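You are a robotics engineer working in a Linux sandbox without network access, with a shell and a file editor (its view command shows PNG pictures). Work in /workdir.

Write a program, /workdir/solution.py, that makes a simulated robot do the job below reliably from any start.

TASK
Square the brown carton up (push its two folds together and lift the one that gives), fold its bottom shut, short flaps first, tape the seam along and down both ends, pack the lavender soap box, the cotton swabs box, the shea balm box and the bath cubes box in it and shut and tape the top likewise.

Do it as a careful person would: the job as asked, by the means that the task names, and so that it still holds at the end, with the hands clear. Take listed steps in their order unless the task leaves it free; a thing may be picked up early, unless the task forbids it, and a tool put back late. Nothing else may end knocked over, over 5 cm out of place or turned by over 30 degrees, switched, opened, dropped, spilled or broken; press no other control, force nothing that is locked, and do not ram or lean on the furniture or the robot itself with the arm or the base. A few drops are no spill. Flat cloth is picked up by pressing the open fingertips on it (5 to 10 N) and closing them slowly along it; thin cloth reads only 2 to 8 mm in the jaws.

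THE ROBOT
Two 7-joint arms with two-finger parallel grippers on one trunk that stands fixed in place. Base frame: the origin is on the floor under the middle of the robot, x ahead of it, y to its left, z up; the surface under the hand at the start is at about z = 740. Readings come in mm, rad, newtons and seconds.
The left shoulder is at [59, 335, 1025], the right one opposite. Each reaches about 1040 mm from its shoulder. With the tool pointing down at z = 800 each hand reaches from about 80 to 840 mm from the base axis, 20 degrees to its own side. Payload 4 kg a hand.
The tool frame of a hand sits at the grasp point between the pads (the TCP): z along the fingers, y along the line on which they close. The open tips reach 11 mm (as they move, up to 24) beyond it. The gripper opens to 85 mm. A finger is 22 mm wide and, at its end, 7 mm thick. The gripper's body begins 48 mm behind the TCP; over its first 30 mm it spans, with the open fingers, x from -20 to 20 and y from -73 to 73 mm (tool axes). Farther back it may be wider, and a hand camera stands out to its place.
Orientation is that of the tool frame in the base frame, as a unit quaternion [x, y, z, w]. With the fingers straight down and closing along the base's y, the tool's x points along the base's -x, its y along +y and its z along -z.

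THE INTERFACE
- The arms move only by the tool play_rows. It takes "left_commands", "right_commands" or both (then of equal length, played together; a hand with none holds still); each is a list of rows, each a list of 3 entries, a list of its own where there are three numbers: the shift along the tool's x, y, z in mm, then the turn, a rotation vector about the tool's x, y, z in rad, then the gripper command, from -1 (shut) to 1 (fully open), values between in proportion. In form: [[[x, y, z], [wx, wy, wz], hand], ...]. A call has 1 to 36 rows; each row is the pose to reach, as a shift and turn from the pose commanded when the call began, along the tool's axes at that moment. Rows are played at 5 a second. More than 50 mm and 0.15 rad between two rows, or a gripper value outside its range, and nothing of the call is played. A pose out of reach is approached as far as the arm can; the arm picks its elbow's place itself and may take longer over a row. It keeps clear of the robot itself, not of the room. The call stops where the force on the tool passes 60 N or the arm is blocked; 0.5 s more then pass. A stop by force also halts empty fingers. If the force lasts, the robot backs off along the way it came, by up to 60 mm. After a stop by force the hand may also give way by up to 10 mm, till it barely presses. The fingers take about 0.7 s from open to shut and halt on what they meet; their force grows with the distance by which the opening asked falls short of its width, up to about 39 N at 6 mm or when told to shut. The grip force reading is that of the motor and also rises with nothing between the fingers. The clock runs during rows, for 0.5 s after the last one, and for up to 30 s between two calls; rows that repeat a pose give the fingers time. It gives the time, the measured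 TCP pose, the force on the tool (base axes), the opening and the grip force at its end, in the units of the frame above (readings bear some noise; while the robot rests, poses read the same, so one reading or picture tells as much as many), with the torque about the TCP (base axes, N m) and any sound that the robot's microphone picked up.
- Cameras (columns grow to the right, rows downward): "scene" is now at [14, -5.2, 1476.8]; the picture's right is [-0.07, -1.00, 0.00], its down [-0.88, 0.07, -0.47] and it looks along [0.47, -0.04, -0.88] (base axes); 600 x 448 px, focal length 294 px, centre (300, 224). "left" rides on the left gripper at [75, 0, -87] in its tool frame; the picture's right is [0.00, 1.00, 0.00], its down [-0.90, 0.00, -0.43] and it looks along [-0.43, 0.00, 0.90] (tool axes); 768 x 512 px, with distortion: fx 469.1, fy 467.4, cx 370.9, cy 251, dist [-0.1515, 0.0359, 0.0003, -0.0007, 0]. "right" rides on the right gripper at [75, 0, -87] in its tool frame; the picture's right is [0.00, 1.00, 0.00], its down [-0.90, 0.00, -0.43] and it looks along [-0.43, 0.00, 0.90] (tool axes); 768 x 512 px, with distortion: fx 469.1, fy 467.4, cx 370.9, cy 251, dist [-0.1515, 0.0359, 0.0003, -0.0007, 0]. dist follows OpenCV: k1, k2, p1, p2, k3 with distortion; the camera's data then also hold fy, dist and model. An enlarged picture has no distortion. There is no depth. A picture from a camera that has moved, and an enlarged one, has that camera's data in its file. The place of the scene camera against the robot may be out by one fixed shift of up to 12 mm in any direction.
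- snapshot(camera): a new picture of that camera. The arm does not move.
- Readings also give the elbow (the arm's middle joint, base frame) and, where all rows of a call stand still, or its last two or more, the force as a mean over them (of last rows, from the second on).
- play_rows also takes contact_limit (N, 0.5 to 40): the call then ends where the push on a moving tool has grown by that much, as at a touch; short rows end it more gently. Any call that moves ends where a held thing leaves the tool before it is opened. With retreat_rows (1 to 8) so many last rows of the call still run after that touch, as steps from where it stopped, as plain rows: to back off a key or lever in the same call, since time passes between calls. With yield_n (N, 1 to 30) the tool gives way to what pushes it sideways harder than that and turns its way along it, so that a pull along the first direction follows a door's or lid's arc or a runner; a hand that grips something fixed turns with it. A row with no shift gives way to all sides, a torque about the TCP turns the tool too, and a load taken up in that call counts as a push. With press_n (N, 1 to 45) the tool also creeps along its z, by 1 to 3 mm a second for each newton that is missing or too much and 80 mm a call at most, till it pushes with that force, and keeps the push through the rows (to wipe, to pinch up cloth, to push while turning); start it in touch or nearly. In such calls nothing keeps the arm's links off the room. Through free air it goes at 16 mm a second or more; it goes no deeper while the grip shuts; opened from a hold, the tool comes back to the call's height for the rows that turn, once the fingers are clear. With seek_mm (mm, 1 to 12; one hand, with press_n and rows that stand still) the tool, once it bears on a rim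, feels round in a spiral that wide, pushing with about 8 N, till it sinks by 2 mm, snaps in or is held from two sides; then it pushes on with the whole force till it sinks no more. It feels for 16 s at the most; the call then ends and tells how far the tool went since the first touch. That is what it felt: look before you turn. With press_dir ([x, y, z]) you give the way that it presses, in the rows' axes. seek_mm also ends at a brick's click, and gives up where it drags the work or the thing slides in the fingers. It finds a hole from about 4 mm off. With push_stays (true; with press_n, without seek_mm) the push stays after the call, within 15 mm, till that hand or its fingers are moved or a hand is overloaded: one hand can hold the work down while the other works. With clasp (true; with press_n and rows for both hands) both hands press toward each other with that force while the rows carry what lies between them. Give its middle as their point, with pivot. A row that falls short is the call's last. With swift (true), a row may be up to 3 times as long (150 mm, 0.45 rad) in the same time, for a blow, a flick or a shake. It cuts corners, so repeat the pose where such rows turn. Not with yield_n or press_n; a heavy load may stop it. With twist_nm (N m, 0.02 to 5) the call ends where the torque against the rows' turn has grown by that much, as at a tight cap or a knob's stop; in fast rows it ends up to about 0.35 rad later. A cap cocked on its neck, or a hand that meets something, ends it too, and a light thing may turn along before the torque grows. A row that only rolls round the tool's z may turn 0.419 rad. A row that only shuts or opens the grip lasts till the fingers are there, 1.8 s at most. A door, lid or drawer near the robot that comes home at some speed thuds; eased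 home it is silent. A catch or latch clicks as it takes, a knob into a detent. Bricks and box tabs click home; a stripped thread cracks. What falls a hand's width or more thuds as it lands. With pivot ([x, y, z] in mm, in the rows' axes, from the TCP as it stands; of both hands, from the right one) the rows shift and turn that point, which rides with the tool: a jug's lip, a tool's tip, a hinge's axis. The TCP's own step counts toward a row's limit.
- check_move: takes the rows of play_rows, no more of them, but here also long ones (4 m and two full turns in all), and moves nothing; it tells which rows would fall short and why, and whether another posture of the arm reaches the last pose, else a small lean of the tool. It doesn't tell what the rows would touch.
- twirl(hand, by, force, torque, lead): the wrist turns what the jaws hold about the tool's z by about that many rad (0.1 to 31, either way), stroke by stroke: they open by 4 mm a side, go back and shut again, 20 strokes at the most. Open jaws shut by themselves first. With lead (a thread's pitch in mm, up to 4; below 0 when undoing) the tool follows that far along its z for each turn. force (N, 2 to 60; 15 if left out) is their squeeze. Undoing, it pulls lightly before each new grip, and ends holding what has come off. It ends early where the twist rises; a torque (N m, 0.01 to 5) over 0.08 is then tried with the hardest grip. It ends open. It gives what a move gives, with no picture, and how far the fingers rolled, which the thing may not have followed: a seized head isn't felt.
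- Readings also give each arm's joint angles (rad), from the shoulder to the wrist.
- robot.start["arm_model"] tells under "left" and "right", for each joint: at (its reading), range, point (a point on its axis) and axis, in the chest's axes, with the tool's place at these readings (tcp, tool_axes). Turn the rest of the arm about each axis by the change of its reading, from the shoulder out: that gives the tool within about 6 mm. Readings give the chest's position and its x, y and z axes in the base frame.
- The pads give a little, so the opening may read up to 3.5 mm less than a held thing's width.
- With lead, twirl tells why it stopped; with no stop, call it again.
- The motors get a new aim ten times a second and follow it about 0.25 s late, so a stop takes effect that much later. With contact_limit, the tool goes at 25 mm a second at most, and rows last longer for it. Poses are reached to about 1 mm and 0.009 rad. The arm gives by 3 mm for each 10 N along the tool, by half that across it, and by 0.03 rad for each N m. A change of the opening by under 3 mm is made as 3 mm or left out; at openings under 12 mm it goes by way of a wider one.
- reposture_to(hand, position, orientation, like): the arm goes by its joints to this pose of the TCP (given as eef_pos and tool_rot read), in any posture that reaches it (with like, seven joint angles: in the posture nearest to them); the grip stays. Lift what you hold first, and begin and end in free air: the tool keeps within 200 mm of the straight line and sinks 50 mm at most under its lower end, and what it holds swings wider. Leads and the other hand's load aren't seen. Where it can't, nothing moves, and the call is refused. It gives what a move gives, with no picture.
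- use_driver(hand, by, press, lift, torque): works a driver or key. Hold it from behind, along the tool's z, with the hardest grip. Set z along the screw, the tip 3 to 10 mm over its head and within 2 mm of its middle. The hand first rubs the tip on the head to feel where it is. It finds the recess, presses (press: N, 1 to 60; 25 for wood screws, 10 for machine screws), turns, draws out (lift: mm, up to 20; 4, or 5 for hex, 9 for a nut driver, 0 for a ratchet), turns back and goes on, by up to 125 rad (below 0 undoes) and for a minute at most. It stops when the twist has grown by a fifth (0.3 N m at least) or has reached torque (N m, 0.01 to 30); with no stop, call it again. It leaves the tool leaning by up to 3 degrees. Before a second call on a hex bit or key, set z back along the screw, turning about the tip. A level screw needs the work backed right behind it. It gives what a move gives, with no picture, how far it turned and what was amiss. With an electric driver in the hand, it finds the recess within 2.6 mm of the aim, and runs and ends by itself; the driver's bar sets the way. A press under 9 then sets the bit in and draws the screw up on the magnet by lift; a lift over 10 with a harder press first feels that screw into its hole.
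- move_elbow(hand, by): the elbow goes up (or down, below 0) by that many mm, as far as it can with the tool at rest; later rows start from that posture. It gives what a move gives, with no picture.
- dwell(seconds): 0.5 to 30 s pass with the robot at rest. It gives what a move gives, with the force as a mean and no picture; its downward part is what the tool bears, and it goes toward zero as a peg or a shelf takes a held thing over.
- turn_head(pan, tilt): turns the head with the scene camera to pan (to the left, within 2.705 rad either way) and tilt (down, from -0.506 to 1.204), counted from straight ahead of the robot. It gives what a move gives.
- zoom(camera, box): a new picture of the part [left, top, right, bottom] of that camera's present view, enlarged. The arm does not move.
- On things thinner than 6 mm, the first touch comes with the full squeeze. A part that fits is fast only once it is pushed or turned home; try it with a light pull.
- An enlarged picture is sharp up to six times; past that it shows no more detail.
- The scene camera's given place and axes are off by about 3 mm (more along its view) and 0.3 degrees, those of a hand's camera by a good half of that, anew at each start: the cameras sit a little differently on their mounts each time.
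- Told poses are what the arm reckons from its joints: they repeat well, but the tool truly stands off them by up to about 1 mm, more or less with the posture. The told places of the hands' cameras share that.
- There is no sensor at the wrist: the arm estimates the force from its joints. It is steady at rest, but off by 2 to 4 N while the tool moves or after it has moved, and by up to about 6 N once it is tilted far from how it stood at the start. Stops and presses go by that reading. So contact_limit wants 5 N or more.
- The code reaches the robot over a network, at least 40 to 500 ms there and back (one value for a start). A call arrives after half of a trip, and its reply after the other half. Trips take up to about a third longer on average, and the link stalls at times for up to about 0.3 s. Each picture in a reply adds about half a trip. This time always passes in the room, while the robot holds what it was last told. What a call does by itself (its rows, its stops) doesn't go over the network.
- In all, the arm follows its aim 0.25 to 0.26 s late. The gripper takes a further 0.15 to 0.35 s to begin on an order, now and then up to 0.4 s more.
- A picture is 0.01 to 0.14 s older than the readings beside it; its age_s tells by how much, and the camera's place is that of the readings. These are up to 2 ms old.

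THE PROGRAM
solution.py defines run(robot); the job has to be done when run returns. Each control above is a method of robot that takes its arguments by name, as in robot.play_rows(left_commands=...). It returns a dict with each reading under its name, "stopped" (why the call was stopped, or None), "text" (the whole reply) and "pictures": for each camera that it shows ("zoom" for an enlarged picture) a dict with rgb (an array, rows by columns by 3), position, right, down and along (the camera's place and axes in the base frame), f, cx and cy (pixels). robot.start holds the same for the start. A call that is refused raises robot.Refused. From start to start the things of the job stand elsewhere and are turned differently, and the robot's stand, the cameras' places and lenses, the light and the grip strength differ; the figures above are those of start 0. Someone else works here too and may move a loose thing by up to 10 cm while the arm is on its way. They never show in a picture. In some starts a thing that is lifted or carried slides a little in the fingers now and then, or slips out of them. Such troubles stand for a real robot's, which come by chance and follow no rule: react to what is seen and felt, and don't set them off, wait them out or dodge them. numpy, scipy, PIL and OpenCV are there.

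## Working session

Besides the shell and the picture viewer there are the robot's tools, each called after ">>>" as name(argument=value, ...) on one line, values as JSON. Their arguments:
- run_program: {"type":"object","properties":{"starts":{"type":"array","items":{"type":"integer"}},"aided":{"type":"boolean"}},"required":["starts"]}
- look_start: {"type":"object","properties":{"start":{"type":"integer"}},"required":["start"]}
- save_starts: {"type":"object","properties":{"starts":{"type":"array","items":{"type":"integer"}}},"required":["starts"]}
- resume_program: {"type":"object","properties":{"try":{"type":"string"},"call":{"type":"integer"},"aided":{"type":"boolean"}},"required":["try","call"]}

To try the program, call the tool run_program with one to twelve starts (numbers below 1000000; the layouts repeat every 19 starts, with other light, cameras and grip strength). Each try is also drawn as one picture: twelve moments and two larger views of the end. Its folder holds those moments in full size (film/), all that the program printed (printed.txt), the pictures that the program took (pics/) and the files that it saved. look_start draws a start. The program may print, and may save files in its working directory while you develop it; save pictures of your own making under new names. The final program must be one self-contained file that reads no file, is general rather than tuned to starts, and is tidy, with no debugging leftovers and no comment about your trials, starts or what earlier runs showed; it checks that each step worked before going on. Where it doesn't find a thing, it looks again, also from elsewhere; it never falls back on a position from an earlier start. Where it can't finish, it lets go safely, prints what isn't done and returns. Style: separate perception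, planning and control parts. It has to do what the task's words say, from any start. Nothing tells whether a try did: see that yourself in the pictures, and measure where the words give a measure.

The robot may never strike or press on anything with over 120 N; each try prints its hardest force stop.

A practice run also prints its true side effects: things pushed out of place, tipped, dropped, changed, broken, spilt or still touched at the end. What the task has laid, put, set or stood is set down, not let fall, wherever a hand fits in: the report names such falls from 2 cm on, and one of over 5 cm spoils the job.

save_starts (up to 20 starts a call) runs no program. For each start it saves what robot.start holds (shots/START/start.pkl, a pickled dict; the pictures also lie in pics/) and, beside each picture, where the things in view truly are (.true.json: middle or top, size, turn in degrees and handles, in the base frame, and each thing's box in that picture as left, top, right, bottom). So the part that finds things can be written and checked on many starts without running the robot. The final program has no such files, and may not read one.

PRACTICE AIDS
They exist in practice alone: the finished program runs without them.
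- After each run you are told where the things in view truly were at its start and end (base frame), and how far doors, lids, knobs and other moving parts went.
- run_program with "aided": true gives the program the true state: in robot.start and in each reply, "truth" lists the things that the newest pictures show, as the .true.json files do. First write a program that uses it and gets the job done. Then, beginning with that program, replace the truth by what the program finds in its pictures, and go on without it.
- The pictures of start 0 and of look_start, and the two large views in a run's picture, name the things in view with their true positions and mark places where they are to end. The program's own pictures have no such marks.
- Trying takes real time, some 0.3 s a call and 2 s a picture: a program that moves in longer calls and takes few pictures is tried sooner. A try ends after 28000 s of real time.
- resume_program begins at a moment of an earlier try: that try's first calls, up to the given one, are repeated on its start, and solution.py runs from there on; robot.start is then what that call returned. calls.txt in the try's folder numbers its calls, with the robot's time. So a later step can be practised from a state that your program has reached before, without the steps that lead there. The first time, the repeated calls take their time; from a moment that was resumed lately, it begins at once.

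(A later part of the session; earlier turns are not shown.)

```bash
cd /workdir; cat dev/s/3_control.py; cat dev/h.py
```

```text
# ======================================================================================
# Control
# ======================================================================================

class Arms:
    """Moves the hands through poses in the base frame and keeps track of what they were last told."""

    ROWS_PER_CALL = 36

    def __init__(self, robot, models):
        self.robot, self.models, self.reading = robot, models, robot.start
        self.told = {hand: self.measured(hand) for hand in HANDS}
        self.held = {}      # the width of what each hand holds
        self.sounds = []

    def measured(self, hand):
        turn = Rotation.from_quat(self.reading[hand + "_tool_rot"]).as_matrix()
        return Pose(np.array(self.reading[hand + "_eef_pos"], float), turn, self.opening(hand))

    def opening(self, hand):
        return float(self.reading[hand + "_opening"])

    def joints(self, hand):
        return np.array(self.reading[hand + "_joint angles"], float)

    def force(self, hand):
        return np.array(self.reading[hand + "_ft_force"], float)

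    def torque(self, hand):
        return np.array(self.reading[hand + "_torque"], float)

    def give(self, hand):
        """How far a load has pushed the hand off the pose it was told."""
        return self.measured(hand).p - self.told[hand].p

    def heard(self, sound):
        return any(sound in line for line in self.sounds)

    def _check_loads(self):
        for hand, width in list(self.held.items()):
            squeezed = self.opening(hand) > self.told[hand].gap + 0.8 and self.reading[hand + "_gripper_force"] > 3
            if not squeezed or abs(self.opening(hand) - width) > 5:
                del self.held[hand]
                raise Trouble(f"the {hand} hand has lost its hold")

    def _note(self, reading):
        self.reading = reading
        self.sounds += [line for line in reading["text"].splitlines() if line.startswith("heard")]

    def _adopt(self, hand):
        self.told[hand] = self.measured(hand).opened(self.told[hand].gap)

    def _rows(self, legs, step, turn):
        """Poses for each hand, row by row, through its waypoints; the hands pass their waypoints together."""
        now = {hand: self.told[hand] for hand in legs}
        rows = []
        for i in range(max(map(len, legs.values()))):
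            goal = {hand: poses[min(i, len(poses) - 1)] for hand, poses in legs.items()}
            count = max(max(np.linalg.norm(goal[hand].p - now[hand].p) / step,
                            np.linalg.norm(now[hand].turn_to(goal[hand])) / turn) for hand in legs)
            count = max(1, int(np.ceil(count - 1e-6)))
            rows += [{hand: now[hand].toward(goal[hand], k / count) for hand in legs} for k in range(1, count + 1)]
            now = goal
        return rows

    def _play(self, rows, options):
        """One call. Returns the number of rows that were done, and why it stopped, if it did."""
        commands = {}
        for hand in rows[0]:
            start = self.told[hand]
            commands[hand + "_commands"] = [
                [(start.R.T @ (row[hand].p - start.p)).tolist(), start.turn_to(row[hand]).tolist(),
                 float(np.clip(2 * row[hand].gap / FULL_GAP - 1, -1, 1))] for row in rows]
        try:
            self._note(self.robot.play_rows(**commands, **options))
        except self.robot.Refused as refusal:
            raise Trouble(f"a move was refused: {refusal}") from refusal
        stop = self.reading["stopped"]
        if not stop:
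            self.told.update(rows[-1])
            short = [line for line in self.reading["text"].splitlines() if "out of reach" in line]
            for hand in rows[0]:
                if any(line.startswith(hand) for line in short):
                    self._adopt(hand)
            return len(rows), short[0] if short else None
        number = re.search(r"row (\d+)", stop)
        done = min(int(number.group(1)), len(rows)) if number else len(rows)
        self.told.update(rows[done - 1])
        for hand in HANDS:
            self._adopt(hand)
        return done, stop

    def reposture(self, hand, pose, q=None):
        """Go by the joints to a nearby pose in free air, in this posture or the usual one."""
        q = self.models[hand].usual(pose) if q is None else q
        try:
            self._note(self.robot.reposture_to(hand=hand, position=pose.p.tolist(), like=q.tolist(),
                                               orientation=Rotation.from_matrix(pose.R).as_quat().tolist()))
        except self.robot.Refused:
            return
        self.told[hand] = pose.opened(self.told[hand].gap)

    def unwind(self, hand):
        """Bring an arm whose hand is far from everything into its usual posture, if it is not."""
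        model, q = self.models[hand], self.joints(hand)
        if q[1] < 0.05 or q[5] < 0.1 or abs(q[4]) > 2 or model.swivel(model.forward(q)[2]) < 3:
            self.reposture(hand, self.told[hand])

    def _set_elbow(self, hand, q):
        """Swing the elbow to its place in this posture, with the tool at rest."""
        model = self.models[hand]
        now = model.forward(self.joints(hand))[2]
        if model.swivel(now) < 2:
            return self.reposture(hand, self.told[hand], q)
        try:
            self._note(self.robot.move_elbow(hand=hand, by=float(model.forward(q)[2][3, 2] - now[3, 2])))
        except self.robot.Refused:
            pass

    def ready_elbow(self, hand, poses, enough=0.05, avoid=()):
        """Set the elbow so that the arm can follow the poses. Returns how many of them it then can."""
        model, q = self.models[hand], self.joints(hand)
        margins = model.margins_along(q, poses, avoid)
        if margins.min() >= enough:
            return len(poses)

        def merit(margins, swivel):
            return np.minimum.accumulate(np.minimum(margins, 0.35)).mean() + min(margins.min(), 0.35) - abs(swivel - 40) / 900

        best = (merit(margins, 40), margins, None)
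        for swivel, posture in model.swung(q, self.told[hand]):
            margins = model.margins_along(posture, poses, avoid)
            if merit(margins, swivel) > best[0] + 0.01:
                best = (merit(margins, swivel), margins, posture)
        _, margins, posture = best
        if posture is not None:
            self._set_elbow(hand, posture)
        tight = np.flatnonzero(margins < min(0.04, margins[0] - 0.01))
        return max(2, tight[0] - 2) if len(tight) else len(poses)

    def prepare(self, left=None, right=None, avoid=()):
        """Set the elbows for a whole manoeuvre while the hands are still free."""
        for hand, poses in zip(HANDS, (left, right)):
            if poses is not None:
                self.ready_elbow(hand, [row[hand] for row in self._rows({hand: list(poses)}, 60, 0.2)], 0.25, avoid)

    def move(self, left=None, right=None, step=45.0, turn=0.13, rest=0, **options):
        """Play waypoints (or one pose) for one hand or both. Returns whether a touch ended it early."""
        legs = {hand: [poses] if isinstance(poses, Pose) else list(poses)
                for hand, poses in zip(HANDS, (left, right)) if poses is not None}
        rows = self._rows(legs, step, turn)
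        rows += rows[-1:] * rest
        for _ in range(len(rows) + 4):
            if not rows:
                break
            before = dict(self.told)
            count = min(self.ready_elbow(hand, [row[hand] for row in rows[:self.ROWS_PER_CALL]]) for hand in rows[0])
            done, stop = self._play(rows[:count], options)
            self._check_loads()
            if not stop:
                rows = rows[done:]
            elif "left the tool" in stop:
                # Fingers that come free of a load read like a loss, so go on.
                rest_of = [{**before, **row} for row in rows[done - 1:]]
                rows = self._rows({hand: [row[hand] for row in rest_of] for hand in HANDS}, step, turn)
            elif "contact_limit" in options and "out of reach" not in stop:
                return True
            else:
                raise Trouble(stop)
        return False

    def grip(self, hand, gap):
        self.move(**{hand: self.told[hand].opened(gap)}, rest=4)

    def take(self, hand, gap, width):
        self.grip(hand, gap)
        self.held[hand] = width
        self._check_loads()

    def release(self, hand, gap):
        del self.held[hand]
        self.grip(hand, gap)

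    def lift(self, left=None, right=None, step=30.0):
        """Shift the hands by these vectors."""
        shifts = {hand: shift for hand, shift in zip(HANDS, (left, right)) if shift is not None}
        self.move(**{hand: self.told[hand].moved(shift) for hand, shift in shifts.items()}, step=step)

    def _roll_path(self, hand, goal):
        """Waypoints to the goal that roll the way round for which the wrist has the room."""
        start = self.told[hand]
        upright = [spin_between(pose.R[:, 2], -Z) @ pose.R for pose in (start, goal)]
        roll = np.degrees(np.arctan2(np.cross(upright[0][:, 0], upright[1][:, 0])[2], upright[0][:, 0] @ upright[1][:, 0]))
        model, best = self.models[hand], None
        for angle in (roll, roll - 360 * np.sign(roll)):
            path = []
            for share in np.linspace(0, 1, 9)[1:]:
                along = unit((1 - share) * start.R[:, 2] + share * goal.R[:, 2])
                R = spin_between(-Z, along) @ spin(Z, share * angle) @ upright[0]
                path.append(Pose(start.p + share * (goal.p - start.p), R, goal.gap))
            q, beyond = self.joints(hand), 0.0
            for pose in path:
                q = model.follow(q, pose, limited=False)[0]
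                beyond = max(beyond, abs(q[6]) - 2.6)
            cost = beyond + abs(angle) / 720
            if best is None or cost < best[0]:
                best = (cost, path)
        return best[1]

    def carry(self, hand, goal):
        """Go to a pose in free air with a long load, by the way that leaves the joints the most room."""
        start, model = self.told[hand], self.models[hand]
        best = (-np.inf, None)
        for share, turned, inward in itertools.product((0.25, 0.5), (0.25, 0.5, 0.75), (0, 60, 120)):
            via = start.toward(goal, turned)
            p = start.p + share * (goal.p - start.p)
            via = replace(via, p=p + inward * unit((model.shoulder - p) * [1, 1, 0])).level(max(start.p[2], goal.p[2]) - 30)
            rows = [row[hand] for row in self._rows({hand: [via, goal]}, 80, 0.25)]
            merit = min(model.margins_along(self.joints(hand), rows).min(), 0.25) - inward / 3000
            best = max(best, (merit, via), key=lambda option: option[0])
        self.move(**{hand: [best[1], goal]}, step=30, turn=0.1)

    def swing(self, left=None, right=None):
        """Go straight to poses in free air, however far the hands have to roll."""
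        self.move(**{hand: self._roll_path(hand, goal) for hand, goal in zip(HANDS, (left, right)) if goal is not None},
                  turn=0.145)


# ---------------- development harness ----------------
import os, pickle, sys, time, traceback
exec(open('/workdir/dev/table_truth.py').read())
np.set_printoptions(precision=1, suppress=True, linewidth=200)
CFG = dict(RESUME=None, TO=99, TRUE=True, EXTRA=None)
exec(open('/workdir/dev/cfg.py').read(), CFG)


def where():
    f, o = sys._getframe(), []
    while f:
        if type(f.f_locals.get('self')).__name__ == 'Job' and f.f_code.co_name[0] != '<':
            o.append(f'{f.f_code.co_name}:{f.f_lineno}')
        f = f.f_back
    return '<'.join(o[:2])


class Proxy:
    def __init__(s, robot, start, n):
        s.r, s.start, s.n, s.Refused, s.job, s.truth, s.k = robot, start, n, robot.Refused, None, {}, 0
        s.log = open('log.txt', 'w')
        s.pending = None

    def flush(s):
        if s.pending and s.job:
            a, t = s.job.arms, s.pending
            for h in t[1]:
                f = lambda v, d=1: ','.join(f'{x:.{d}f}' for x in v)
                t[0] += f' |{h[0]} {f(a.measured(h).p, 0)} e {f(a.give(h))} F {f(a.force(h), 0)}'
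                if a.reading[h + '_gripper_force'] > 3: t[0] += f' op {a.opening(h)}/{a.reading[h + "_gripper_force"]:.0f}'
                if h == 'right' and 15 < a.opening(h) < 30: t[0] += f' T {f(a.torque(h), 2)}'
                t[0] += f' q {f(a.joints(h))}'
            s.log.write(t[0] + t[2] + '\n'); s.log.flush()
        s.pending = None

    def __getattr__(s, name):
        def call(**k):
            s.flush()
            try:
                r = getattr(s.r, name)(**k)
            except s.Refused as e:
                s.log.write(f'REFUSED {name} {where()} {e}\n'); print('REFUSED', name, where(), str(e)[:200]); raise
            s.n += 1
            known = ('time_s', 'left_', 'right_', 'chest', 'head pan')
            extra = [l for l in r['text'].splitlines() if l and not l.startswith(known) and 'joints allow' not in l] if name not in ('zoom', 'snapshot') else []
            extra = ' ## ' + ' / '.join(extra)[:260] if extra else ''
            hs = [h for h in HANDS if h + '_commands' in k or k.get('hand') == h]
            s.pending = [f'{s.n} {r.get("time_s", 0):.0f}s {name[:4]} {where()}' + (f' by {k["by"]:.0f}' if 'by' in k else ''), hs, extra]
            if name in ('zoom', 'snapshot'):
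                s.truth = {t['name']: t for t in r.get('truth', [])}
                s.k += 1
                s.shot = dict(n=s.n, where=where(), picture=r['pictures']['zoom' if name == 'zoom' else k['camera']], camera=k['camera'], truth=s.truth,
                              reading={a: b for a, b in s.job.arms.reading.items() if a not in ('pictures', 'truth', 'text')}, tag=getattr(s.job.sight, 'tag', None) if s.job else None)
                pickle.dump(s.shot, open(f'shot_{s.n:03d}.pkl', 'wb'))
                s.pending[2] = ' ' + angles(s.truth)
            return r
        return call


def angles(T):
    d = {''.join(x[0] for x in n.split()[2:]).upper(): int(t['now']) for n, t in T.items() if 'now' in t}
    o = ' '.join(f'{k}={v}' for k, v in sorted(d.items(), key=lambda kv: kv[0][1:] + kv[0]))
    if 'brown carton' in T: o += ' F%s y%s t%s' % tuple(T['brown carton'][k] for k in ('centre', 'yaw', 'tilt'))
    return o


def true_carton(T, memory):
    """(Place, Shape) from the truth list; memory keeps the angles of hidden parts."""
    for n, t in T.items():
        if n.startswith('brown carton ') and 'now' in t: memory[n[13:]] = t['now']
    P = lambda k: np.array(T['brown carton' + k]['centre']) if 'brown carton' + k in T else None
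    F, L, R, B = P(''), P(' left wall'), P(' right wall'), P(' back wall')
    ax = [t['axis'] for n, t in T.items() if n.startswith('brown carton ') and n.endswith('wall')]
    if not ax: return None
    wall = memory.get('left wall', memory.get('right wall', 180 - memory.get('back wall', 90)))
    if abs(ax[0][2]) < 0.7:
        stand = 'lying' if memory.get('front bottom flap', 0) > 70 or memory.get('back bottom flap', 0) > 70 else 'tube'
    else:
        stand = 'inverted' if max(p[2] for p in (F, L, R, B) if p is not None) > 830 else 'upright'
    if stand == 'tube':
        if L is not None and R is not None: u = unit((R - L) * [1, 1, 0])
        elif L is None and R is None: u = unit((B - F) * [1, 1, 0])
        else: u = unit((B - L) * [1, 1, 0]) if L is not None else unit((R - B) * [1, 1, 0])
        c = F if F is not None else (L + (110 - 75 * cos(wall)) * u if L is not None else R - (110 + 75 * cos(wall)) * u)
        return Place(float(c[0]), float(c[1]), float(np.degrees(np.arctan2(u[1], u[0])))), (FLAT if wall < 8 else Shape('tube', wall))
    def part(side):
        for k in (' wall', ' bottom flap', ' top flap'):
            n = 'brown carton' if (side, k) == ('front', ' wall') else 'brown carton ' + side + k
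            if n in T and (k == ' wall' or abs(T[n]['now']) < 1.5): return np.array(T[n]['centre'])
    F, B, L, R = map(part, ('front', 'back', 'left', 'right'))
    if L is not None and R is not None: c = (L + R) / 2; u = unit((R - L) * [1, 1, 0])
    elif F is not None and B is not None: c = (F + B) / 2; u = unit((c - L if L is not None else R - c) * [1, 1, 0])
    else:
        t = T['brown carton']; u = np.array([cos(t['yaw']), sin(t['yaw']), 0]); E = L if L is not None else R
        if (E - F) @ u * (1 if L is None else -1) < 0: u = -u
        c = E + (112 if L is not None else -112) * u
    place = Place(float(c[0]), float(c[1]), float(np.degrees(np.arctan2(u[1], u[0]))))
    flaps = (0.0, 0.0, 0.0)
    if stand != 'lying':
        end = ' bottom flap' if stand == 'inverted' else ' top flap'
        front_near = (F - c) @ place.w < 0 if F is not None else (B - c) @ place.w > 0
        f, b = memory.get('front' + end, 0), memory.get('back' + end, 0)
        flaps = ((f, b) if front_near else (b, f)) + (min(memory.get('left' + end, 0), memory.get('right' + end, 0)),)
    return place, Shape(stand, 90.0, flaps)


class TruthSight:
    def __init__(s, robot, arms):
        s.r, s.arms, s.tag, s.memory = robot, arms, None, {}
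        s.table = object.__new__(TruthTable)

    def zoom(s, middle, half):
        v = View(s.scene); c = v.project(middle); r = half * v.focal[0] / np.linalg.norm(middle - v.position); W, H = v.size
        r = min(r, H / 2)
        c = np.clip(c, [r * W / H, r], [W - r * W / H, H - r])
        s.r.zoom(camera='scene', box=[int(c[0] - r * W / H), int(c[1] - r), int(c[0] + r * W / H), int(c[1] + r)])

    def survey(s, attempt):
        s.tag = ('survey',)
        s.r.turn_head(pan=-0.3, tilt=1.0)
        s.scene = s.r.snapshot(camera='scene')['pictures']['scene']
        flat = true_carton(s.r.truth, s.memory)[0]
        L = min(pickle.load(open('/workdir/dev/layouts.pkl', 'rb')), key=lambda L: np.hypot(*(L['carton'][0][:2] - [flat.x, flat.y])) + abs(wrap(L['carton'][1] - flat.yaw)))
        s.table.__dict__.update(truth_table(L).__dict__)
        s.zoom(np.array([500, 50, TABLE]), 330); s.zoom(np.array([480, -420, TABLE]), 360)
        s.tag = ('carton', freeze(flat), [freeze(FLAT)])
        s.zoom(flat.at(75), 240)
        return flat, Place(*L['gun'])

    def map_table(s, carton, shape):
        if shape.stand != 'tube':
            s.tag = ('map', freeze(carton), freeze(shape))
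            s.r.snapshot(camera='scene')

    def carton(s, expected, shapes, word='carton'):
        s.tag = (word, freeze(expected), [freeze(x) for x in shapes])
        s.zoom(expected.at(75, 0, 0) if shapes[0] == FLAT else expected.at(0, 0, 110), 240)
        got = true_carton(s.r.truth, s.memory)
        if got is None:
            print(word, 'hidden'); return expected, shapes[0]
        off = got[0].frame.T[:2] @ (got[0].at() - expected.at())
        if np.abs(off).max() > 6 or abs(wrap(got[0].yaw - expected.yaw)) > 2.5 or (word == 'carton' and got[1].stand == 'tube' and got[1] != FLAT):
            print(f'{word} {where()} {got[1].stand} {got[1].wall:.0f} off {off} {wrap(got[0].yaw - expected.yaw):.1f}')
        return got

    def align(s, place, shape, hands):
        got = s.carton(place, [shape], 'align')[0]
        for h in hands: s.r.snapshot(camera=h)
        return got

    def carton_moved(s, place, shape):
        return not s.carton(place, [shape], 'moved')[0].near(place, 6, 3)

    def gun(s, expected):
        if 'red tape gun' not in s.r.truth: s.r.snapshot(camera='scene')
        t = s.r.truth['red tape gun']; got = Place(*t['centre'][:2], t['yaw'])
        if not got.near(expected, 8, 4): print('gun off', got.at() - expected.at(), wrap(got.yaw - expected.yaw), t['tilt'])
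        return got

    def find_gun(s, expected, carton, shape):
        s.tag = ('find_gun', freeze(expected), freeze(carton), freeze(shape))
        s.zoom(expected.at(), 220)
        return s.gun(expected)

    def lying_gun(s, expected):
        s.tag = ('gun', freeze(expected))
        s.r.snapshot(camera='right')
        return s.gun(expected)

    def held_gun(s, hold):
        s.tag = ('held', hold.p, hold.R)
        s.r.snapshot(camera='right')
        t, m = s.r.truth['red tape gun'], s.arms.measured('right')
        c, h = m.R.T @ (t['centre'] - m.p), m.R.T @ (t['handles'][0] - m.p)
        tilt = np.degrees(np.arctan2((c - h)[2], (c - h)[0])); R = leaning(-X, tilt, X)
        p = -R @ c; p[1] = GUN_GRIP[1]
        if np.linalg.norm(p - hold.p) > 2.5 or abs(R[0, 2] - hold.R[0, 2]) > 0.03: print('held', p, round(tilt, 1))
        return GunHold(p, R)

    def untaped(s, carton, rim):
        s.tag = ('tape', freeze(carton), rim)
        s.r.snapshot(camera='left')
        s.r.snapshot(camera='right')

    def true_box(s, name):
        if name not in s.r.truth: s.r.snapshot(camera='scene')
        t = s.r.truth[name]
        if t['tilt'] > 10: print(name, 'tilt', t['tilt'])
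        return Box(name, Place(*t['centre'][:2], t['yaw']), GOODS[name], t['foot_top_z'][0] - TABLE)

    def find_box(s, name, carton):
        s.tag = ('find_box', name, freeze(carton))
        s.zoom(np.array([490, 260, TABLE]), 230)
        return s.true_box(name)

    def box(s, box):
        s.tag = ('box', box.name, freeze(box))
        s.r.snapshot(camera='left')
        got = s.true_box(box.name)
        if got.place.distance(box.place) > 8: print(box.name, 'off', got.place.at() - box.place.at())
        return got


KINDS = ('Place', 'Pose', 'GunHold', 'Shape', 'Box', 'TruthTable', 'Table')


def freeze(v):
    if type(v).__name__ in KINDS: return ('@' + type(v).__name__, freeze(dict(v.__dict__)))
    if isinstance(v, dict): return {k: freeze(x) for k, x in v.items()}
    if isinstance(v, list): return [freeze(x) for x in v]
    return v


def thaw(v):
    if isinstance(v, tuple) and v and isinstance(v[0], str) and v[0][:1] == '@':
        o = object.__new__(globals()[v[0][1:]]); o.__dict__.update(thaw(v[1])); return o
    if isinstance(v, dict): return {k: thaw(x) for k, x in v.items()}
    if isinstance(v, list): return [thaw(x) for x in v]
    return v


def run(robot):
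    global Sight
    if CFG['TRUE']: Sight = TruthSight
    elif 'watch' in globals(): watch(Sight)
    saved = pickle.load(open('/workdir/runs/' + CFG['RESUME'], 'rb')) if robot.start['time_s'] > 0 else None
    start = saved['start'] if saved else {k: v for k, v in robot.start.items()}
    proxy = Proxy(robot, start, saved['calls'] if saved else 0)
    job = proxy.job = Job(proxy)
    first = 0
    if saved:
        job.__dict__.update(thaw(saved['job'])); job.sight.__dict__.update(thaw(saved['sight']))
        job.arms.told, job.arms.held, job.arms.reading, job.planner.table, first = thaw(saved['told']), saved['held'], robot.start, job.sight.table, saved['step']
    t0, marks, let_go = time.time(), [], job.let_go

    def loud():
        e = sys.exc_info()[1]
        print(f'TROUBLE call {proxy.n}', str(e)[:150], [f'{f.name}:{f.lineno}' for f in traceback.extract_tb(e.__traceback__)][1:][-3:])
        let_go()
    job.let_go = loud
    job.ATTEMPTS = CFG.get('ATTEMPTS', 3)
    try:
        for k, (name, step) in list(enumerate(job.steps()))[first:CFG['TO']]:
            job.do(step)
            keep = lambda o, skip: freeze({a: b for a, b in o.__dict__.items() if a not in skip})
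            pickle.dump(dict(start={a: b for a, b in start.items() if a != 'pictures'}, calls=proxy.n, step=k + 1, told=freeze(job.arms.told), held=job.arms.held,
                             job=keep(job, ('arms', 'sight', 'planner', 'let_go')), sight=keep(job.sight, ('r', 'robot', 'arms', 'models'))), open(f's{k + 1}.pkl', 'wb'))
            marks.append(f's{k + 1}={proxy.n}')
        if CFG['EXTRA']:
            globals().update(job=job, arms=job.arms, robot=proxy); exec(open('/workdir/dev/' + CFG['EXTRA']).read(), globals())
    except Exception as e:
        print('FAILED', type(e).__name__, e, [f'{f.name}:{f.lineno}' for f in traceback.extract_tb(e.__traceback__)][-6:])
        proxy.snapshot(camera='scene')
    proxy.flush()
    open('marks.txt', 'w').write(' '.join(marks))
    print(*marks[-2:], f'{time.time() - t0:.0f}s real')
```

```bash
cd /workdir; sed -n 1,270p dev/s/4_job.py
```

```text
# ======================================================================================
# The job
# ======================================================================================

class Job:
    """The steps in their order. Each looks before it touches, and looks again to see that it worked.

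    A step that raises Trouble can be begun anew once the hands have let go.
    """

    ASIDE = {"left": np.array([430.0, 210.0, 1035.0]), "right": np.array([430.0, -520.0, 1035.0])}
    ATTEMPTS = 5

    def __init__(self, robot):
        models = {hand: ArmModel(robot.start, hand) for hand in HANDS}
        self.arms = Arms(robot, models)
        self.sight = Sight(robot, self.arms)
        self.planner = SitePlanner(models, self.sight.table)
        self.carton = self.shape = self.site = self.pitch = None
        self.gun = self.gun_home = self.hold = self.box_home = None
        self.stacks = {-1: 0.0, 1: 0.0}
        self.attempt = 0

    def steps(self):
        return [
            ("look the table over", self.survey),
            ("square the carton up", self.square_up),
            ("stand it bottom up", lambda: self.quarter_turn(TUBE, INVERTED)),
            ("place it for taping", self.bring_to_taping),
            ("fold the bottom shut", self.fold_shut),
            ("tape the bottom", self.tape),
            ("put the tape gun back", self.put_gun_back),
            ("place the carton for turning", self.carry_shut),
            ("lay it on its side", lambda: self.quarter_turn(INVERTED.shut(), LYING)),
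            ("stand it upright", lambda: self.quarter_turn(LYING, UPRIGHT)),
            ("place it for packing", self.bring_to_taping),
            *[(f"pack the {name}", partial(self.pack, name)) for name in GOODS],
            ("fold the top shut", self.fold_shut),
            ("tape the top", self.tape),
            ("put the tape gun back", self.put_gun_back),
        ]

    def do(self, step):
        for self.attempt in range(self.ATTEMPTS):
            try:
                return step()
            except Trouble as trouble:
                last = trouble
                self.let_go()
        raise last

    def let_go(self):
        """Put down what the hands hold and take them aside, as far as each part of that works."""
        for part in (self.withdraw_gun, partial(self.withdraw, "left"), partial(self.withdraw, "right"),
                     self.return_box, self.return_gun, partial(self.aside, left=-Y, right=X)):
            with suppress(Trouble):
                part()

    def withdraw(self, hand):
        arms = self.arms
        if hand not in arms.held:
            if 2 < arms.opening(hand) - arms.told[hand].gap:
                arms.grip(hand, min(FULL_GAP, arms.opening(hand) + 12))
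            pose = arms.measured(hand).opened(arms.told[hand].gap)
            back = pose.moved(-30 * pose.R[:, 2])
            arms.move(**{hand: [back, back.level(max(back.p[2], self.ASIDE[hand][2]))]}, step=15)

    def aside(self, left=None, right=None):
        """Take the hands out of the view of the carton, each with its camera toward the given side."""
        goals = {hand: Pose(self.ASIDE[hand], axes(-Z, camera), FOLD_GAP)
                 for hand, camera in zip(HANDS, (left, right)) if camera is not None and hand not in self.arms.held}
        if goals:
            self.arms.swing(**goals)
        for hand in goals:
            self.arms.unwind(hand)

    def look(self, *shapes):
        """Find the carton, which has one of these shapes or else the one it had."""
        self.carton, self.shape = self.sight.carton(self.carton, shapes or [self.shape])
        return self.carton

    def confirm(self):
        if self.sight.carton_moved(self.carton, self.shape):
            raise Trouble("the carton was moved")

    def survey(self):
        arms = self.arms
        arms.move(**{hand: [arms.told[hand].level(max(1045, arms.told[hand].p[2])),
                            replace(arms.told[hand], p=self.ASIDE[hand])] for hand in HANDS})
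        for hand in HANDS:
            arms.reposture(hand, Pose(self.ASIDE[hand], axes(-Z, X), FULL_GAP))
        self.carton, self.gun = self.sight.survey(self.attempt)
        self.shape = FLAT

    # ---- squaring up

    def slide_flat(self):
        """Draw the flat carton to where there is room to open it and tip it over."""
        arms = self.arms
        arms.swing(*slide_poses(self.carton, 190))
        flat = self.carton = self.sight.align(self.carton, FLAT, HANDS)
        self.sight.map_table(flat, FLAT)
        self.site, self.pitch = self.planner.turning_site(flat, flat=True)
        path = [slide_poses(place, 4) for place in [flat] + self.planner.slide_path(flat, self.site)]
        arms.prepare(*zip(*path))
        arms.move(*slide_poses(flat, 45))
        self.confirm()
        arms.move(*path[0], step=8, rest=2)
        arms.move(*zip(*path), step=10, turn=0.05, rest=2)
        arms.move(*[[pose, pose.moved(90 * Z)] for pose in slide_poses(self.site, 30)], step=20)
        self.carton = self.site
        if not self.look(FLAT).near(self.site, 20, 6):
            raise Trouble("the flat carton did not come along")

    def lift_fold(self, push, lower):
        """Push the folds together and lift the right one. Where the carton stays flat, lay it down again."""
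        arms, flat, first = self.arms, self.carton, self.shape.wall

        def poses(angle, push):
            return (left_fold_pose(flat, 7 + 15 * ramp(angle, 50, 75) + 8 * ramp(angle, 85, 92), push),
                    right_fold_pose(flat, angle, push, lower * ramp(angle, 30, 10)))

        def follow(*angles):
            angles = [angle for angle in angles if angle >= first] or [first]
            arms.move(*zip(*[poses(angle, push * ramp(angle, 42, 12)) for angle in angles]), step=4, turn=0.06, rest=2)

        start = poses(first, -10)
        arms.swing(*[pose.moved((110 + 150 * sin(first)) * Z) for pose in start])
        arms.prepare([start[0], left_fold_pose(flat, 30, 0), left_fold_pose(flat, 10, -120).moved(170 * Z)],
                     [right_fold_pose(flat, angle) for angle in (first, 45, 70, 96, 120, 144) if angle >= first])
        arms.move(*[[pose.moved(60 * Z), pose.moved(20 * Z)] for pose in start])
        arms.move(*start, step=8)
        follow(2, 2, *range(3, 13))
        follow(*range(15, 46, 3))
        if (arms.give("right") - arms.give("left")) @ flat.u > 17:
            follow(*range(42, 2, -4), 2)
            arms.move(*start, step=4)
            raise Trouble("the carton does not open")
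        follow(*range(50, 90, 5), 88, 92, 96)

    def fold_past_square(self):
        """Fold the walls well past square, so that they spring back to about square."""
        arms, flat = self.arms, self.carton
        arms.move(right=right_fold_pose(flat, 97, press=11), step=2, rest=2)
        left = arms.told["left"]
        arms.move(left=[left.moved(10 * Z - 12 * flat.u), left.moved(70 * Z - 50 * flat.u),
                        left_fold_pose(flat, 10, -120).moved(170 * Z)])
        arms.move(right=[right_fold_pose(flat, angle, press=11 - 5 * ramp(angle, 105, 120))
                         for angle in np.linspace(97, 144, 12)], step=8, rest=2)
        arms.move(right=[right_fold_pose(flat, angle, press=6 - 10 * ramp(angle, 110, 90), hooked=True)
                         for angle in np.linspace(144, 85, 24)], step=8, rest=2)
        right = arms.told["right"]
        arms.move(right=[right.moved(30 * flat.u + 15 * Z), right.moved(100 * flat.u + 70 * Z)], step=15)

    def square_up(self):
        if self.attempt:
            self.look(FLAT, *HALF_OPEN, TUBE)
        if self.shape == FLAT and not (self.site and self.carton.near(self.site, 20, 6)):
            self.slide_flat()
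        self.lift_fold(*((19, 0), (23, 2), (23, -2))[self.attempt % 3])
        self.fold_past_square()
        self.aside(left=-Y, right=Y)
        self.look(TUBE, *HALF_OPEN, FLAT)
        if self.shape.wall < 72:
            raise Trouble("the carton does not stay square")

    # ---- moving and turning the carton

    def clasp(self, poses, path):
        """Close both hands on the end walls and follow the path; poses(half) has them that far from the middle."""
        arms = self.arms
        arms.move(*poses(OUT_LONG + 22), step=30)
        arms.move(*poses(OUT_LONG + 4), step=10)
        arms.move(*poses(CLASP_HALF), step=3, rest=2)
        if (arms.give("right") - arms.give("left")) @ self.carton.u < 2:
            raise Trouble("the carton is not between the hands")
        arms.move(*zip(*path), step=10, turn=0.06, rest=2)

    def quarter_turn(self, before, after):
        """Tip the carton a quarter turn away from the robot, between both hands."""
        arms, section = self.arms, QUARTER_TURNS[before.stand]
        if self.attempt:
            self.look(before, after)
            if self.shape.stand == after.stand:
                return

        def poses(place, turned, half, lift=0.0):
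            middle = place.at(0, 0, clasp_height(section, turned) + lift)
            return clasp_poses(middle, place.u, half, CLASP_TILT, self.pitch - turned)

        start = clasp_middle(self.carton, self.shape)
        arms.swing(*poses(start, 0, OUT_LONG + 45, 90))
        path = [poses(start.toward(self.site, turned / 90), turned, CLASP_HALF, 10) for turned in range(0, 91, 6)]
        arms.prepare(*zip(*path))
        self.confirm()
        self.clasp(lambda half: poses(start, 0, half), path)
        arms.move(*poses(self.site, 90, CLASP_HALF, 1), step=3, rest=2)
        arms.move(*poses(self.site, 90, OUT_LONG + 8, 1), step=4)
        arms.move(*zip(poses(self.site, 90, OUT_LONG + 25, 8), poses(self.site, 60, OUT_LONG + 70, 110)))
        self.carton = self.site
        if after != LYING:
            self.aside(left=X, right=Y)
        self.look(after, before)
        if self.shape.stand != after.stand:
            raise Trouble("the carton did not tip over")

    def carry_shut(self):
        """Take the carton with its taped bottom up to where it can be tipped over, between both hands."""
        arms, start = self.arms, self.look()
        self.sight.map_table(start, self.shape)
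        self.site, self.pitch = self.planner.turning_site(start, flat=False)

        def poses(place, half, lift=0.0):
            return clasp_poses(place.at(0, 0, RIM_INVERTED - 28 + lift), place.u, half, TURN_TILT)

        arms.swing(*poses(start, OUT_LONG + 25, 90))
        self.confirm()
        self.clasp(lambda half: poses(start, half),
                   [poses(start.toward(self.site, share), CLASP_HALF, 7) for share in np.linspace(0, 1, 13)])
        arms.move(*poses(self.site, CLASP_HALF, 0), step=3, rest=2)
        arms.move(*poses(self.site, OUT_LONG + 8), step=4)
        arms.move(*poses(self.site, OUT_LONG + 60, 40))
        self.carton = self.site
        if not self.look().near(self.site, 25, 8):
            raise Trouble("the carton did not come along")

    def bring_to_taping(self):
        """Take the open carton by its far long flap to where it is shut and taped."""
        arms, rim = self.arms, self.shape.rim
        start = self.look() if self.attempt else self.carton
        self.sight.map_table(start, self.shape)
        goal = self.planner.taping_site(self.planner.gun_hold(self.gun), rim)
        above = pinch_pose(start, rim, 40).moved(70 * Z)
        arms.swing(right=above.level(max(above.p[2], self.ASIDE["right"][2])))
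        arms.move(right=above)
        self.confirm()
        arms.move(right=pinch_pose(start, rim, 40), step=15)
        arms.take("right", 0, BOARD)
        arms.move(right=[pinch_pose(start.toward(goal, share), rim + 1, 0) for share in np.linspace(0, 1, 16)],
                  step=12, turn=0.08, rest=2)
        arms.release("right", 40)
        arms.lift(right=70 * Z)
        self.carton = goal
        arms.move(right=arms.told["right"].level(self.ASIDE["right"][2]))
        arms.swing(left=self.planner.viewing_pose(goal, rim), right=Pose(self.ASIDE["right"], axes(-Z, goal.w), FOLD_GAP))
        self.carton = self.sight.align(goal, self.shape, ["left"])
        self.aside(left=X)
        if not self.carton.near(goal, 20, 6):
            raise Trouble("the carton did not come along")

    # ---- the flaps

    def fold_short_flaps(self):
        """Ends with the open right hand holding both short flaps down."""
        arms, carton, rim = self.arms, self.carton, self.shape.rim
        start = short_flap_poses(carton, rim, 0, 0, back=18)
        arms.swing(*[pose.moved(lift * Z) for pose, lift in zip(start, (50, 60))])
        self.confirm()
        arms.move(*start, step=20)
        path = [short_flap_poses(carton, rim, min(95, angle + 15 * ramp(angle, 25, 55)), angle)
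                for angle in range(0, 96, 5)]
        arms.move(*zip(*path), step=7, rest=2)
        above = start[0].moved(40 * Z).opened(FULL_GAP / 2)
        arms.move(left=[arms.told["left"].moved(12 * Z - 25 * carton.u), above, above.moved(-110 * carton.w)], step=25)

    def fold_long_flap(self, hand, first, lead):
        arms, carton, rim, side = self.arms, self.carton, self.shape.rim, -1 if hand == "left" else 1
        above = long_flap_pose(carton, rim, side, first, press=-15)
```

```bash
cd /workdir; sed -n 270,520p dev/s/4_job.py; cat dev/table_truth.py; cat dev/sh.py
```

```text
        above = long_flap_pose(carton, rim, side, first, press=-15)
        path = [long_flap_pose(carton, rim, side, angle, 4 * ramp(angle, 80, 50), lead * ramp(angle, 55, 85))
                for angle in np.linspace(first, 91, 16)]
        arms.swing(**{hand: above.moved(20 * Z + 30 * side * carton.w)})
        arms.prepare(**{hand: path})
        arms.move(**{hand: above}, step=20)
        arms.move(**{hand: path[0]}, step=4, rest=2)
        arms.move(**{hand: path}, step=6, rest=2)

    def fold_shut(self):
        arms, shapes = self.arms, self.shape.folding_stages()
        carton, rim = self.look(*(shapes if self.attempt else shapes[:1])), self.shape.rim
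        near, far = self.shape.flaps[:2]
        if max(near, far) < 20:
            self.fold_short_flaps()
        self.fold_long_flap("left", near, lead=20)
        arms.lift(right=110 * Z * (max(near, far) < 20), step=20)
        self.fold_long_flap("right", far, lead=10)
        arms.move(*[[long_flap_pose(carton, rim, side, angle, lead=20 * ramp(angle, 30, 80))
                     for angle in np.linspace(90, 25, 12)] for side in (-1, 1)], step=8)
        arms.lift(left=50 * Z - 40 * carton.w, right=50 * Z + 40 * carton.w)
        self.aside(left=-Y, right=X)
        self.look(*shapes[::-1])
        if min(self.shape.flaps[:2]) < 25:
            raise Trouble("the long flaps are not folded in")

    # ---- the tape gun

    def take_gun(self):
        arms = self.arms
        self.gun = self.sight.find_gun(self.gun, self.carton, self.shape)
        for height in (150, 150, 60, 60, 60):
            aimed = self.gun
            arms.swing(right=self.planner.gun_hold(aimed).lying(aimed, 50).moved(height * Z))
            self.gun = self.sight.lying_gun(aimed)
            if height < 100 and self.gun.near(aimed, 10, 5):
                break
        self.gun_home = self.gun_home or self.gun
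        self.hold = self.planner.gun_hold(self.gun)
        grasp = self.hold.lying(self.gun, 50)
        arms.move(right=grasp.moved(45 * Z))
        if arms.move(right=grasp, step=5, contact_limit=10):
            raise Trouble("something is in the way of the tape gun's handle")
        arms.take("right", 0, HANDLE_WIDTH)
        arms.lift(right=200 * Z, step=20)
        self.check_hold()

    def check_hold(self):
        """See how the gun sits in the fingers by now."""
        self.hold = self.sight.held_gun(self.hold)
        if not self.hold.secure():
            raise Trouble("the tape gun has slid too far in the fingers")

    def withdraw_gun(self):
        """Raise the gun from the carton before the other hand lets the flaps go."""
        if "right" in self.arms.held and self.hold:
            arms, carton, pose = self.arms, self.carton, self.arms.told["right"]
            along, across, height = carton.frame.T @ (self.hold.roller(pose) - carton.at(0, 0, self.shape.rim))
            if abs(across) < OUT_SHORT and abs(along) < WALL_ROLL + 40 and height < 80:
                pose = pose.moved(18 * np.sign(along) * (height < 5) * carton.u)
                arms.move(right=[pose, pose.moved((80 - height) * Z)], step=12)

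    def return_gun(self):
        if "right" in self.arms.held and self.hold:
            arms = self.arms
            with suppress(Trouble):
                self.hold = self.sight.held_gun(self.hold)
            rest = self.planner.gun_rest(self.gun_home, self.hold)
            arms.carry("right", rest.moved(190 * Z))
            self.gun = self.gun_home
            arms.move(right=rest.moved(45 * Z), step=30)
            arms.move(right=rest, step=5, rest=2)
            arms.release("right", 50)
            arms.lift(right=150 * Z)
        self.hold = None

    def put_gun_back(self):
        if self.attempt and not self.sight.find_gun(self.gun, self.carton, self.shape).near(self.gun_home, 25, 12):
            self.take_gun()
        self.return_gun()
        self.aside(right=Y)
        self.gun = self.sight.find_gun(self.gun, self.carton, self.shape)
        if not self.gun.near(self.gun_home, 25, 12):
            raise Trouble("the tape gun is not back in its place")
        self.gun_home = None

    # ---- the tape

    def roller(self, along, above, lean):
        return self.hold.rolling(self.carton, self.shape.rim, along, above, lean)

    def press_roller(self, end, above, lean, force):
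        """Press the roller on this end wall with the force. Returns where along the seam the hand then aims."""
        arms, along, normal = self.arms, end * (WALL_ROLL - 6), end * self.carton.u
        free = arms.torque("right")
        for _ in range(4):
            arms.move(right=self.roller(along, above, lean), step=4, rest=3)
            lever = np.cross(self.hold.roller(arms.told["right"]) - arms.told["right"].p, normal) / 1000
            missing = force - (arms.torque("right") - free) @ lever / (lever @ lever)
            if abs(missing) < 1.2:
                break
            along -= end * float(np.clip(missing * (0.6 + 30 * lever @ lever), -4, 4))
        if missing > force / 2:
            raise Trouble("the roller does not find the end wall")
        return along

    def start_strip(self):
        """With the left hand holding both flaps shut, run the tape up the first end wall and onto the seam."""
        arms, carton, rim = self.arms, self.carton, self.shape.rim
        hover = self.roller(*APPROACH[0])
        arms.swing(left=seam_hold_pose(carton, rim, -65).moved(-110 * carton.w))
        arms.prepare(left=[seam_hold_pose(carton, rim, press) for press in (-65, 15)] + [side_hold_pose(carton, rim, 15)],
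                     avoid=self.hold.start_balls(carton, rim))
        arms.carry("right", hover)
        arms.prepare(right=[self.roller(*where) for where in APPROACH + STRIP])
        self.confirm()
        self.check_hold()
        arms.move(left=[seam_hold_pose(carton, rim, press) for press in (-65, -45)], step=30)
        arms.move(left=seam_hold_pose(carton, rim, 15), step=6, rest=2)
        arms.move(right=[self.roller(*where) for where in APPROACH], step=25, turn=0.1, rest=3)
        self.check_hold()
        arms.move(right=self.roller(*APPROACH[-1]), step=10, rest=3)
        arms.sounds.clear()
        along = self.press_roller(-1, -START_DEPTH, START_LEAN, 5.0)
        arms.move(right=[self.roller(along, 0, START_LEAN), self.roller(along + 3, 6, START_LEAN),
                         self.roller(-HALF_LONG, 7, FIRST_LEAN), self.roller(-78, 6, FIRST_LEAN)], step=5, rest=2)
        if not arms.heard("rip"):
            raise Trouble("the tape does not stick")

    def finish_strip(self):
        """With the left hand out of the way, run the tape along the seam and down the last end wall, and cut it."""
        arms, carton, rim = self.arms, self.carton, self.shape.rim
        arms.move(left=seam_hold_pose(carton, rim, -10), step=8)
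        arms.move(left=seam_hold_pose(carton, rim, -40).moved(-30 * carton.w))
        arms.swing(left=side_hold_pose(carton, rim, -30))
        arms.move(left=side_hold_pose(carton, rim, 15), step=6, rest=2)
        arms.move(right=self.roller(HALF_LONG - 4, 6, TOP_LEAN), step=8)
        arms.move(right=[self.roller(OUT_LONG + 4, 6, TOP_LEAN), self.roller(WALL_ROLL + 5, 2, TOP_LEAN + 4)], step=4)
        arms.move(right=self.roller(WALL_ROLL + 5, -6, END_LEAN), turn=0.08, rest=3)
        along = self.press_roller(1, -6, END_LEAN, 6.0)
        arms.move(right=[self.roller(along, -depth, END_LEAN) for depth in (END_DEPTH, END_DEPTH, CUT_DEPTH)], step=6)
        arms.sounds.clear()
        for lean in np.arange(46, CUT_LEAN - 1, -4):
            if not arms.heard("snap"):
                arms.move(right=self.roller(along, -CUT_DEPTH, lean), step=6, rest=2)
        arms.move(right=self.roller(WALL_ROLL + 22, 10 - CUT_DEPTH, 42), step=6)
        arms.move(right=self.roller(WALL_ROLL + 22, 50, 42), step=20)
        arms.move(left=side_hold_pose(carton, rim, -12), step=8)
        arms.lift(left=70 * Z - 30 * carton.w)

    def check_tape(self):
        """Look at the seam and at both end walls."""
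        arms, rim = self.arms, self.shape.rim
        self.aside(left=-Y)
        self.look(self.shape.shut(), self.shape.folded())
        if min(self.shape.flaps[:2]) < 80:
            raise Trouble("the flaps are not taped shut")
        arms.swing(*[self.planner.end_viewing_pose(hand, self.carton, rim) for hand in HANDS])
        missing = self.sight.untaped(self.carton, rim)
        self.aside(left=-Y, right=Y)
        if missing:
            raise Trouble(f"there is too little tape on {missing}")

    def tape(self):
        self.take_gun()
        self.look(self.shape.folded(), self.shape.shut())
        self.start_strip()
        self.finish_strip()
        self.return_gun()
        self.aside(right=Y)
        self.check_tape()

    # ---- the goods

    def take_box(self, box):
        arms = self.arms
        flip = max((-1, 1), key=lambda side: side * box.place.w @ (X - Y))
        for height in (150, 60, 60, 60):
            aimed = box
            arms.swing(left=box_pose(box, flip).moved(height * Z))
            box = self.sight.box(aimed)
            if height < 100 and box.place.near(aimed.place, 8, 6):
                break
        grasp = box_pose(box, flip)
        arms.move(left=grasp.moved(30 * Z))
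        if arms.move(left=grasp, step=5, contact_limit=7):
            raise Trouble(f"something is in the way of the {box.name}")
        arms.take("left", box.size[0] - 3, box.size[0])
        self.box_home = arms.told["left"]
        return box

    def set_down(self, rest, slack):
        """Lower the box till it bears, and open the fingers. It has to bear within slack of its rest."""
        arms = self.arms
        for _ in range(2):
            arms.move(left=rest.moved(-2 * Z), step=5, rest=1, contact_limit=6)
            if arms.measured("left").p[2] < rest.p[2] + slack:
                arms.release("left", rest.gap + 12)
                self.box_home = None
                return
        raise Trouble("the box does not get down to its place")

    def return_box(self):
        if "left" in self.arms.held:
            arms, home = self.arms, self.box_home
            arms.move(left=arms.told["left"].level(CARRY_HEIGHT), step=15)
            arms.swing(left=home.level(CARRY_HEIGHT))
            arms.move(left=home.moved(30 * Z), step=25)
            self.set_down(home, 30)
            arms.lift(left=150 * Z)

    def pack(self, name):
        arms = self.arms
        self.look(UPRIGHT)
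        box = self.sight.find_box(name, self.carton)
        if not box.within(self.carton):
            box = self.take_box(box)
            end = min(self.stacks, key=self.stacks.get)
            rest = stack_pose(self.carton, end, self.stacks[end], box.size).opened(arms.told["left"].gap)
            arms.move(left=arms.told["left"].level(CARRY_HEIGHT), step=30)
            self.confirm()
            arms.swing(left=rest.level(CARRY_HEIGHT))
            self.set_down(rest, 14)
            arms.move(left=arms.told["left"].level(CARRY_HEIGHT), step=20)
            box = self.sight.box(Box(name, self.carton.shifted(end * STACK_OFFSET, turn=90), box.size, FLOOR + self.stacks[end]))
            self.aside(left=X)
        if not box.within(self.carton):
            raise Trouble(f"the {name} is not in the carton")
        end = 1 if (box.place.at() - self.carton.at()) @ self.carton.u > 0 else -1
        self.stacks[end] = max(self.stacks[end], box.base + box.size[2] - FLOOR)


def run(robot):
    job = Job(robot)
    steps = job.steps()
    for number, (_, step) in enumerate(steps):
        try:
            job.do(step)
        except Trouble as trouble:
            print(f"Stopped: {trouble}. Not done: {', '.join(name for name, _ in steps[number:])}.")
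            return
    print("The carton is packed, shut and taped.")


class TruthTable:
    def __init__(s,edge,leaf,polys):
        s.edge=edge; s.leaf=leaf
        m=np.ones((400,700),np.uint8)
        for P in polys: cv2.fillPoly(m,[np.int32(np.round(np.c_[(P[:,1]+900)/2,(P[:,0]-100)/2]))],0)
        s.d=ndimage.distance_transform_edt(m)*2-ndimage.distance_transform_edt(1-m)*2
    def clearance(s,P): return ndimage.map_coordinates(s.d,[(P[...,0]-100)/2,(P[...,1]+900)/2],order=1,mode='nearest')
    def inside(s,P): return P[...,0]-s.edge
    def leaflet_distance(s,P):
        c,u=s.leaf; w=np.cross(Z,u); e=unit(0.5*w+Z); n=np.cross(u,e); d=P-c
        return np.sqrt(np.maximum(0,np.abs(d@u)-210)**2+np.maximum(0,d@e-297)**2+(d@n)**2)
def _rect(p,u0,u1,w0,w1): return np.array([p.at(a,b)[:2] for a,b in ((u0,w0),(u1,w0),(u1,w1),(u0,w1))])
def truth_table(L):
    c,u=L['leaf']; lp=Place(c[0],c[1],np.degrees(np.arctan2(u[1],u[0]))); g=Place(*L['gun']); t=Place(*L['tray'][0][:2],L['tray'][1])
    circ=np.array([g.at(38+54*np.cos(a),10.5+54*np.sin(a))[:2] for a in np.linspace(0,6.28,20)])
    return TruthTable(L['edge'],L['leaf'],[_rect(lp,-210,210,0,190),_rect(t,-100,100,-140,140),circ,_rect(g,-152,-15,-28,-5),_rect(g,60,155,-62,0),_rect(g,-45,-15,-5,25)])
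"""sh.py run filter out cols scale : montage of saved shots"""
import pickle,glob,sys,cv2,numpy as np
def shots(run): 
    for f in sorted(glob.glob(f'/workdir/runs/{run}/shot_*.pkl')): 
        s=pickle.load(open(f,'rb')); s['f']=f; yield s
def montage(ims,out,cols,W=400):
    H=int(W*0.7); rows=(len(ims)+cols-1)//cols; M=np.zeros((rows*H,cols*W,3),np.uint8)
    for i,(im,t) in enumerate(ims):
        k=min(W/im.shape[1],H/im.shape[0]); im=cv2.resize(np.ascontiguousarray(im),None,fx=k,fy=k,interpolation=cv2.INTER_AREA)[:H,:W]
        cv2.putText(im,t,(3,13),0,0.42,(0,0,0),3); cv2.putText(im,t,(3,13),0,0.42,(255,255,0),1)
        M[i//cols*H:i//cols*H+im.shape[0],i%cols*W:i%cols*W+im.shape[1]]=im
    cv2.imwrite(out,M[...,::-1])
if __name__=='__main__':
    run,flt,out,cols,W=sys.argv[1:6]
    ims=[(s['picture']['rgb'][...,:3],f"{s['f'].split('/')[-2][4:]} {s['n']} {s['tag'][0]} {s['where'].split('<')[-1].split(':')[0]}") for s in shots(run) if eval(flt,dict(s=s,tag=s['tag'][0],cam=s['camera'],n=s['n'],w=s['where']))]
    print(len(ims)); montage(ims,out,int(cols),int(W))
```

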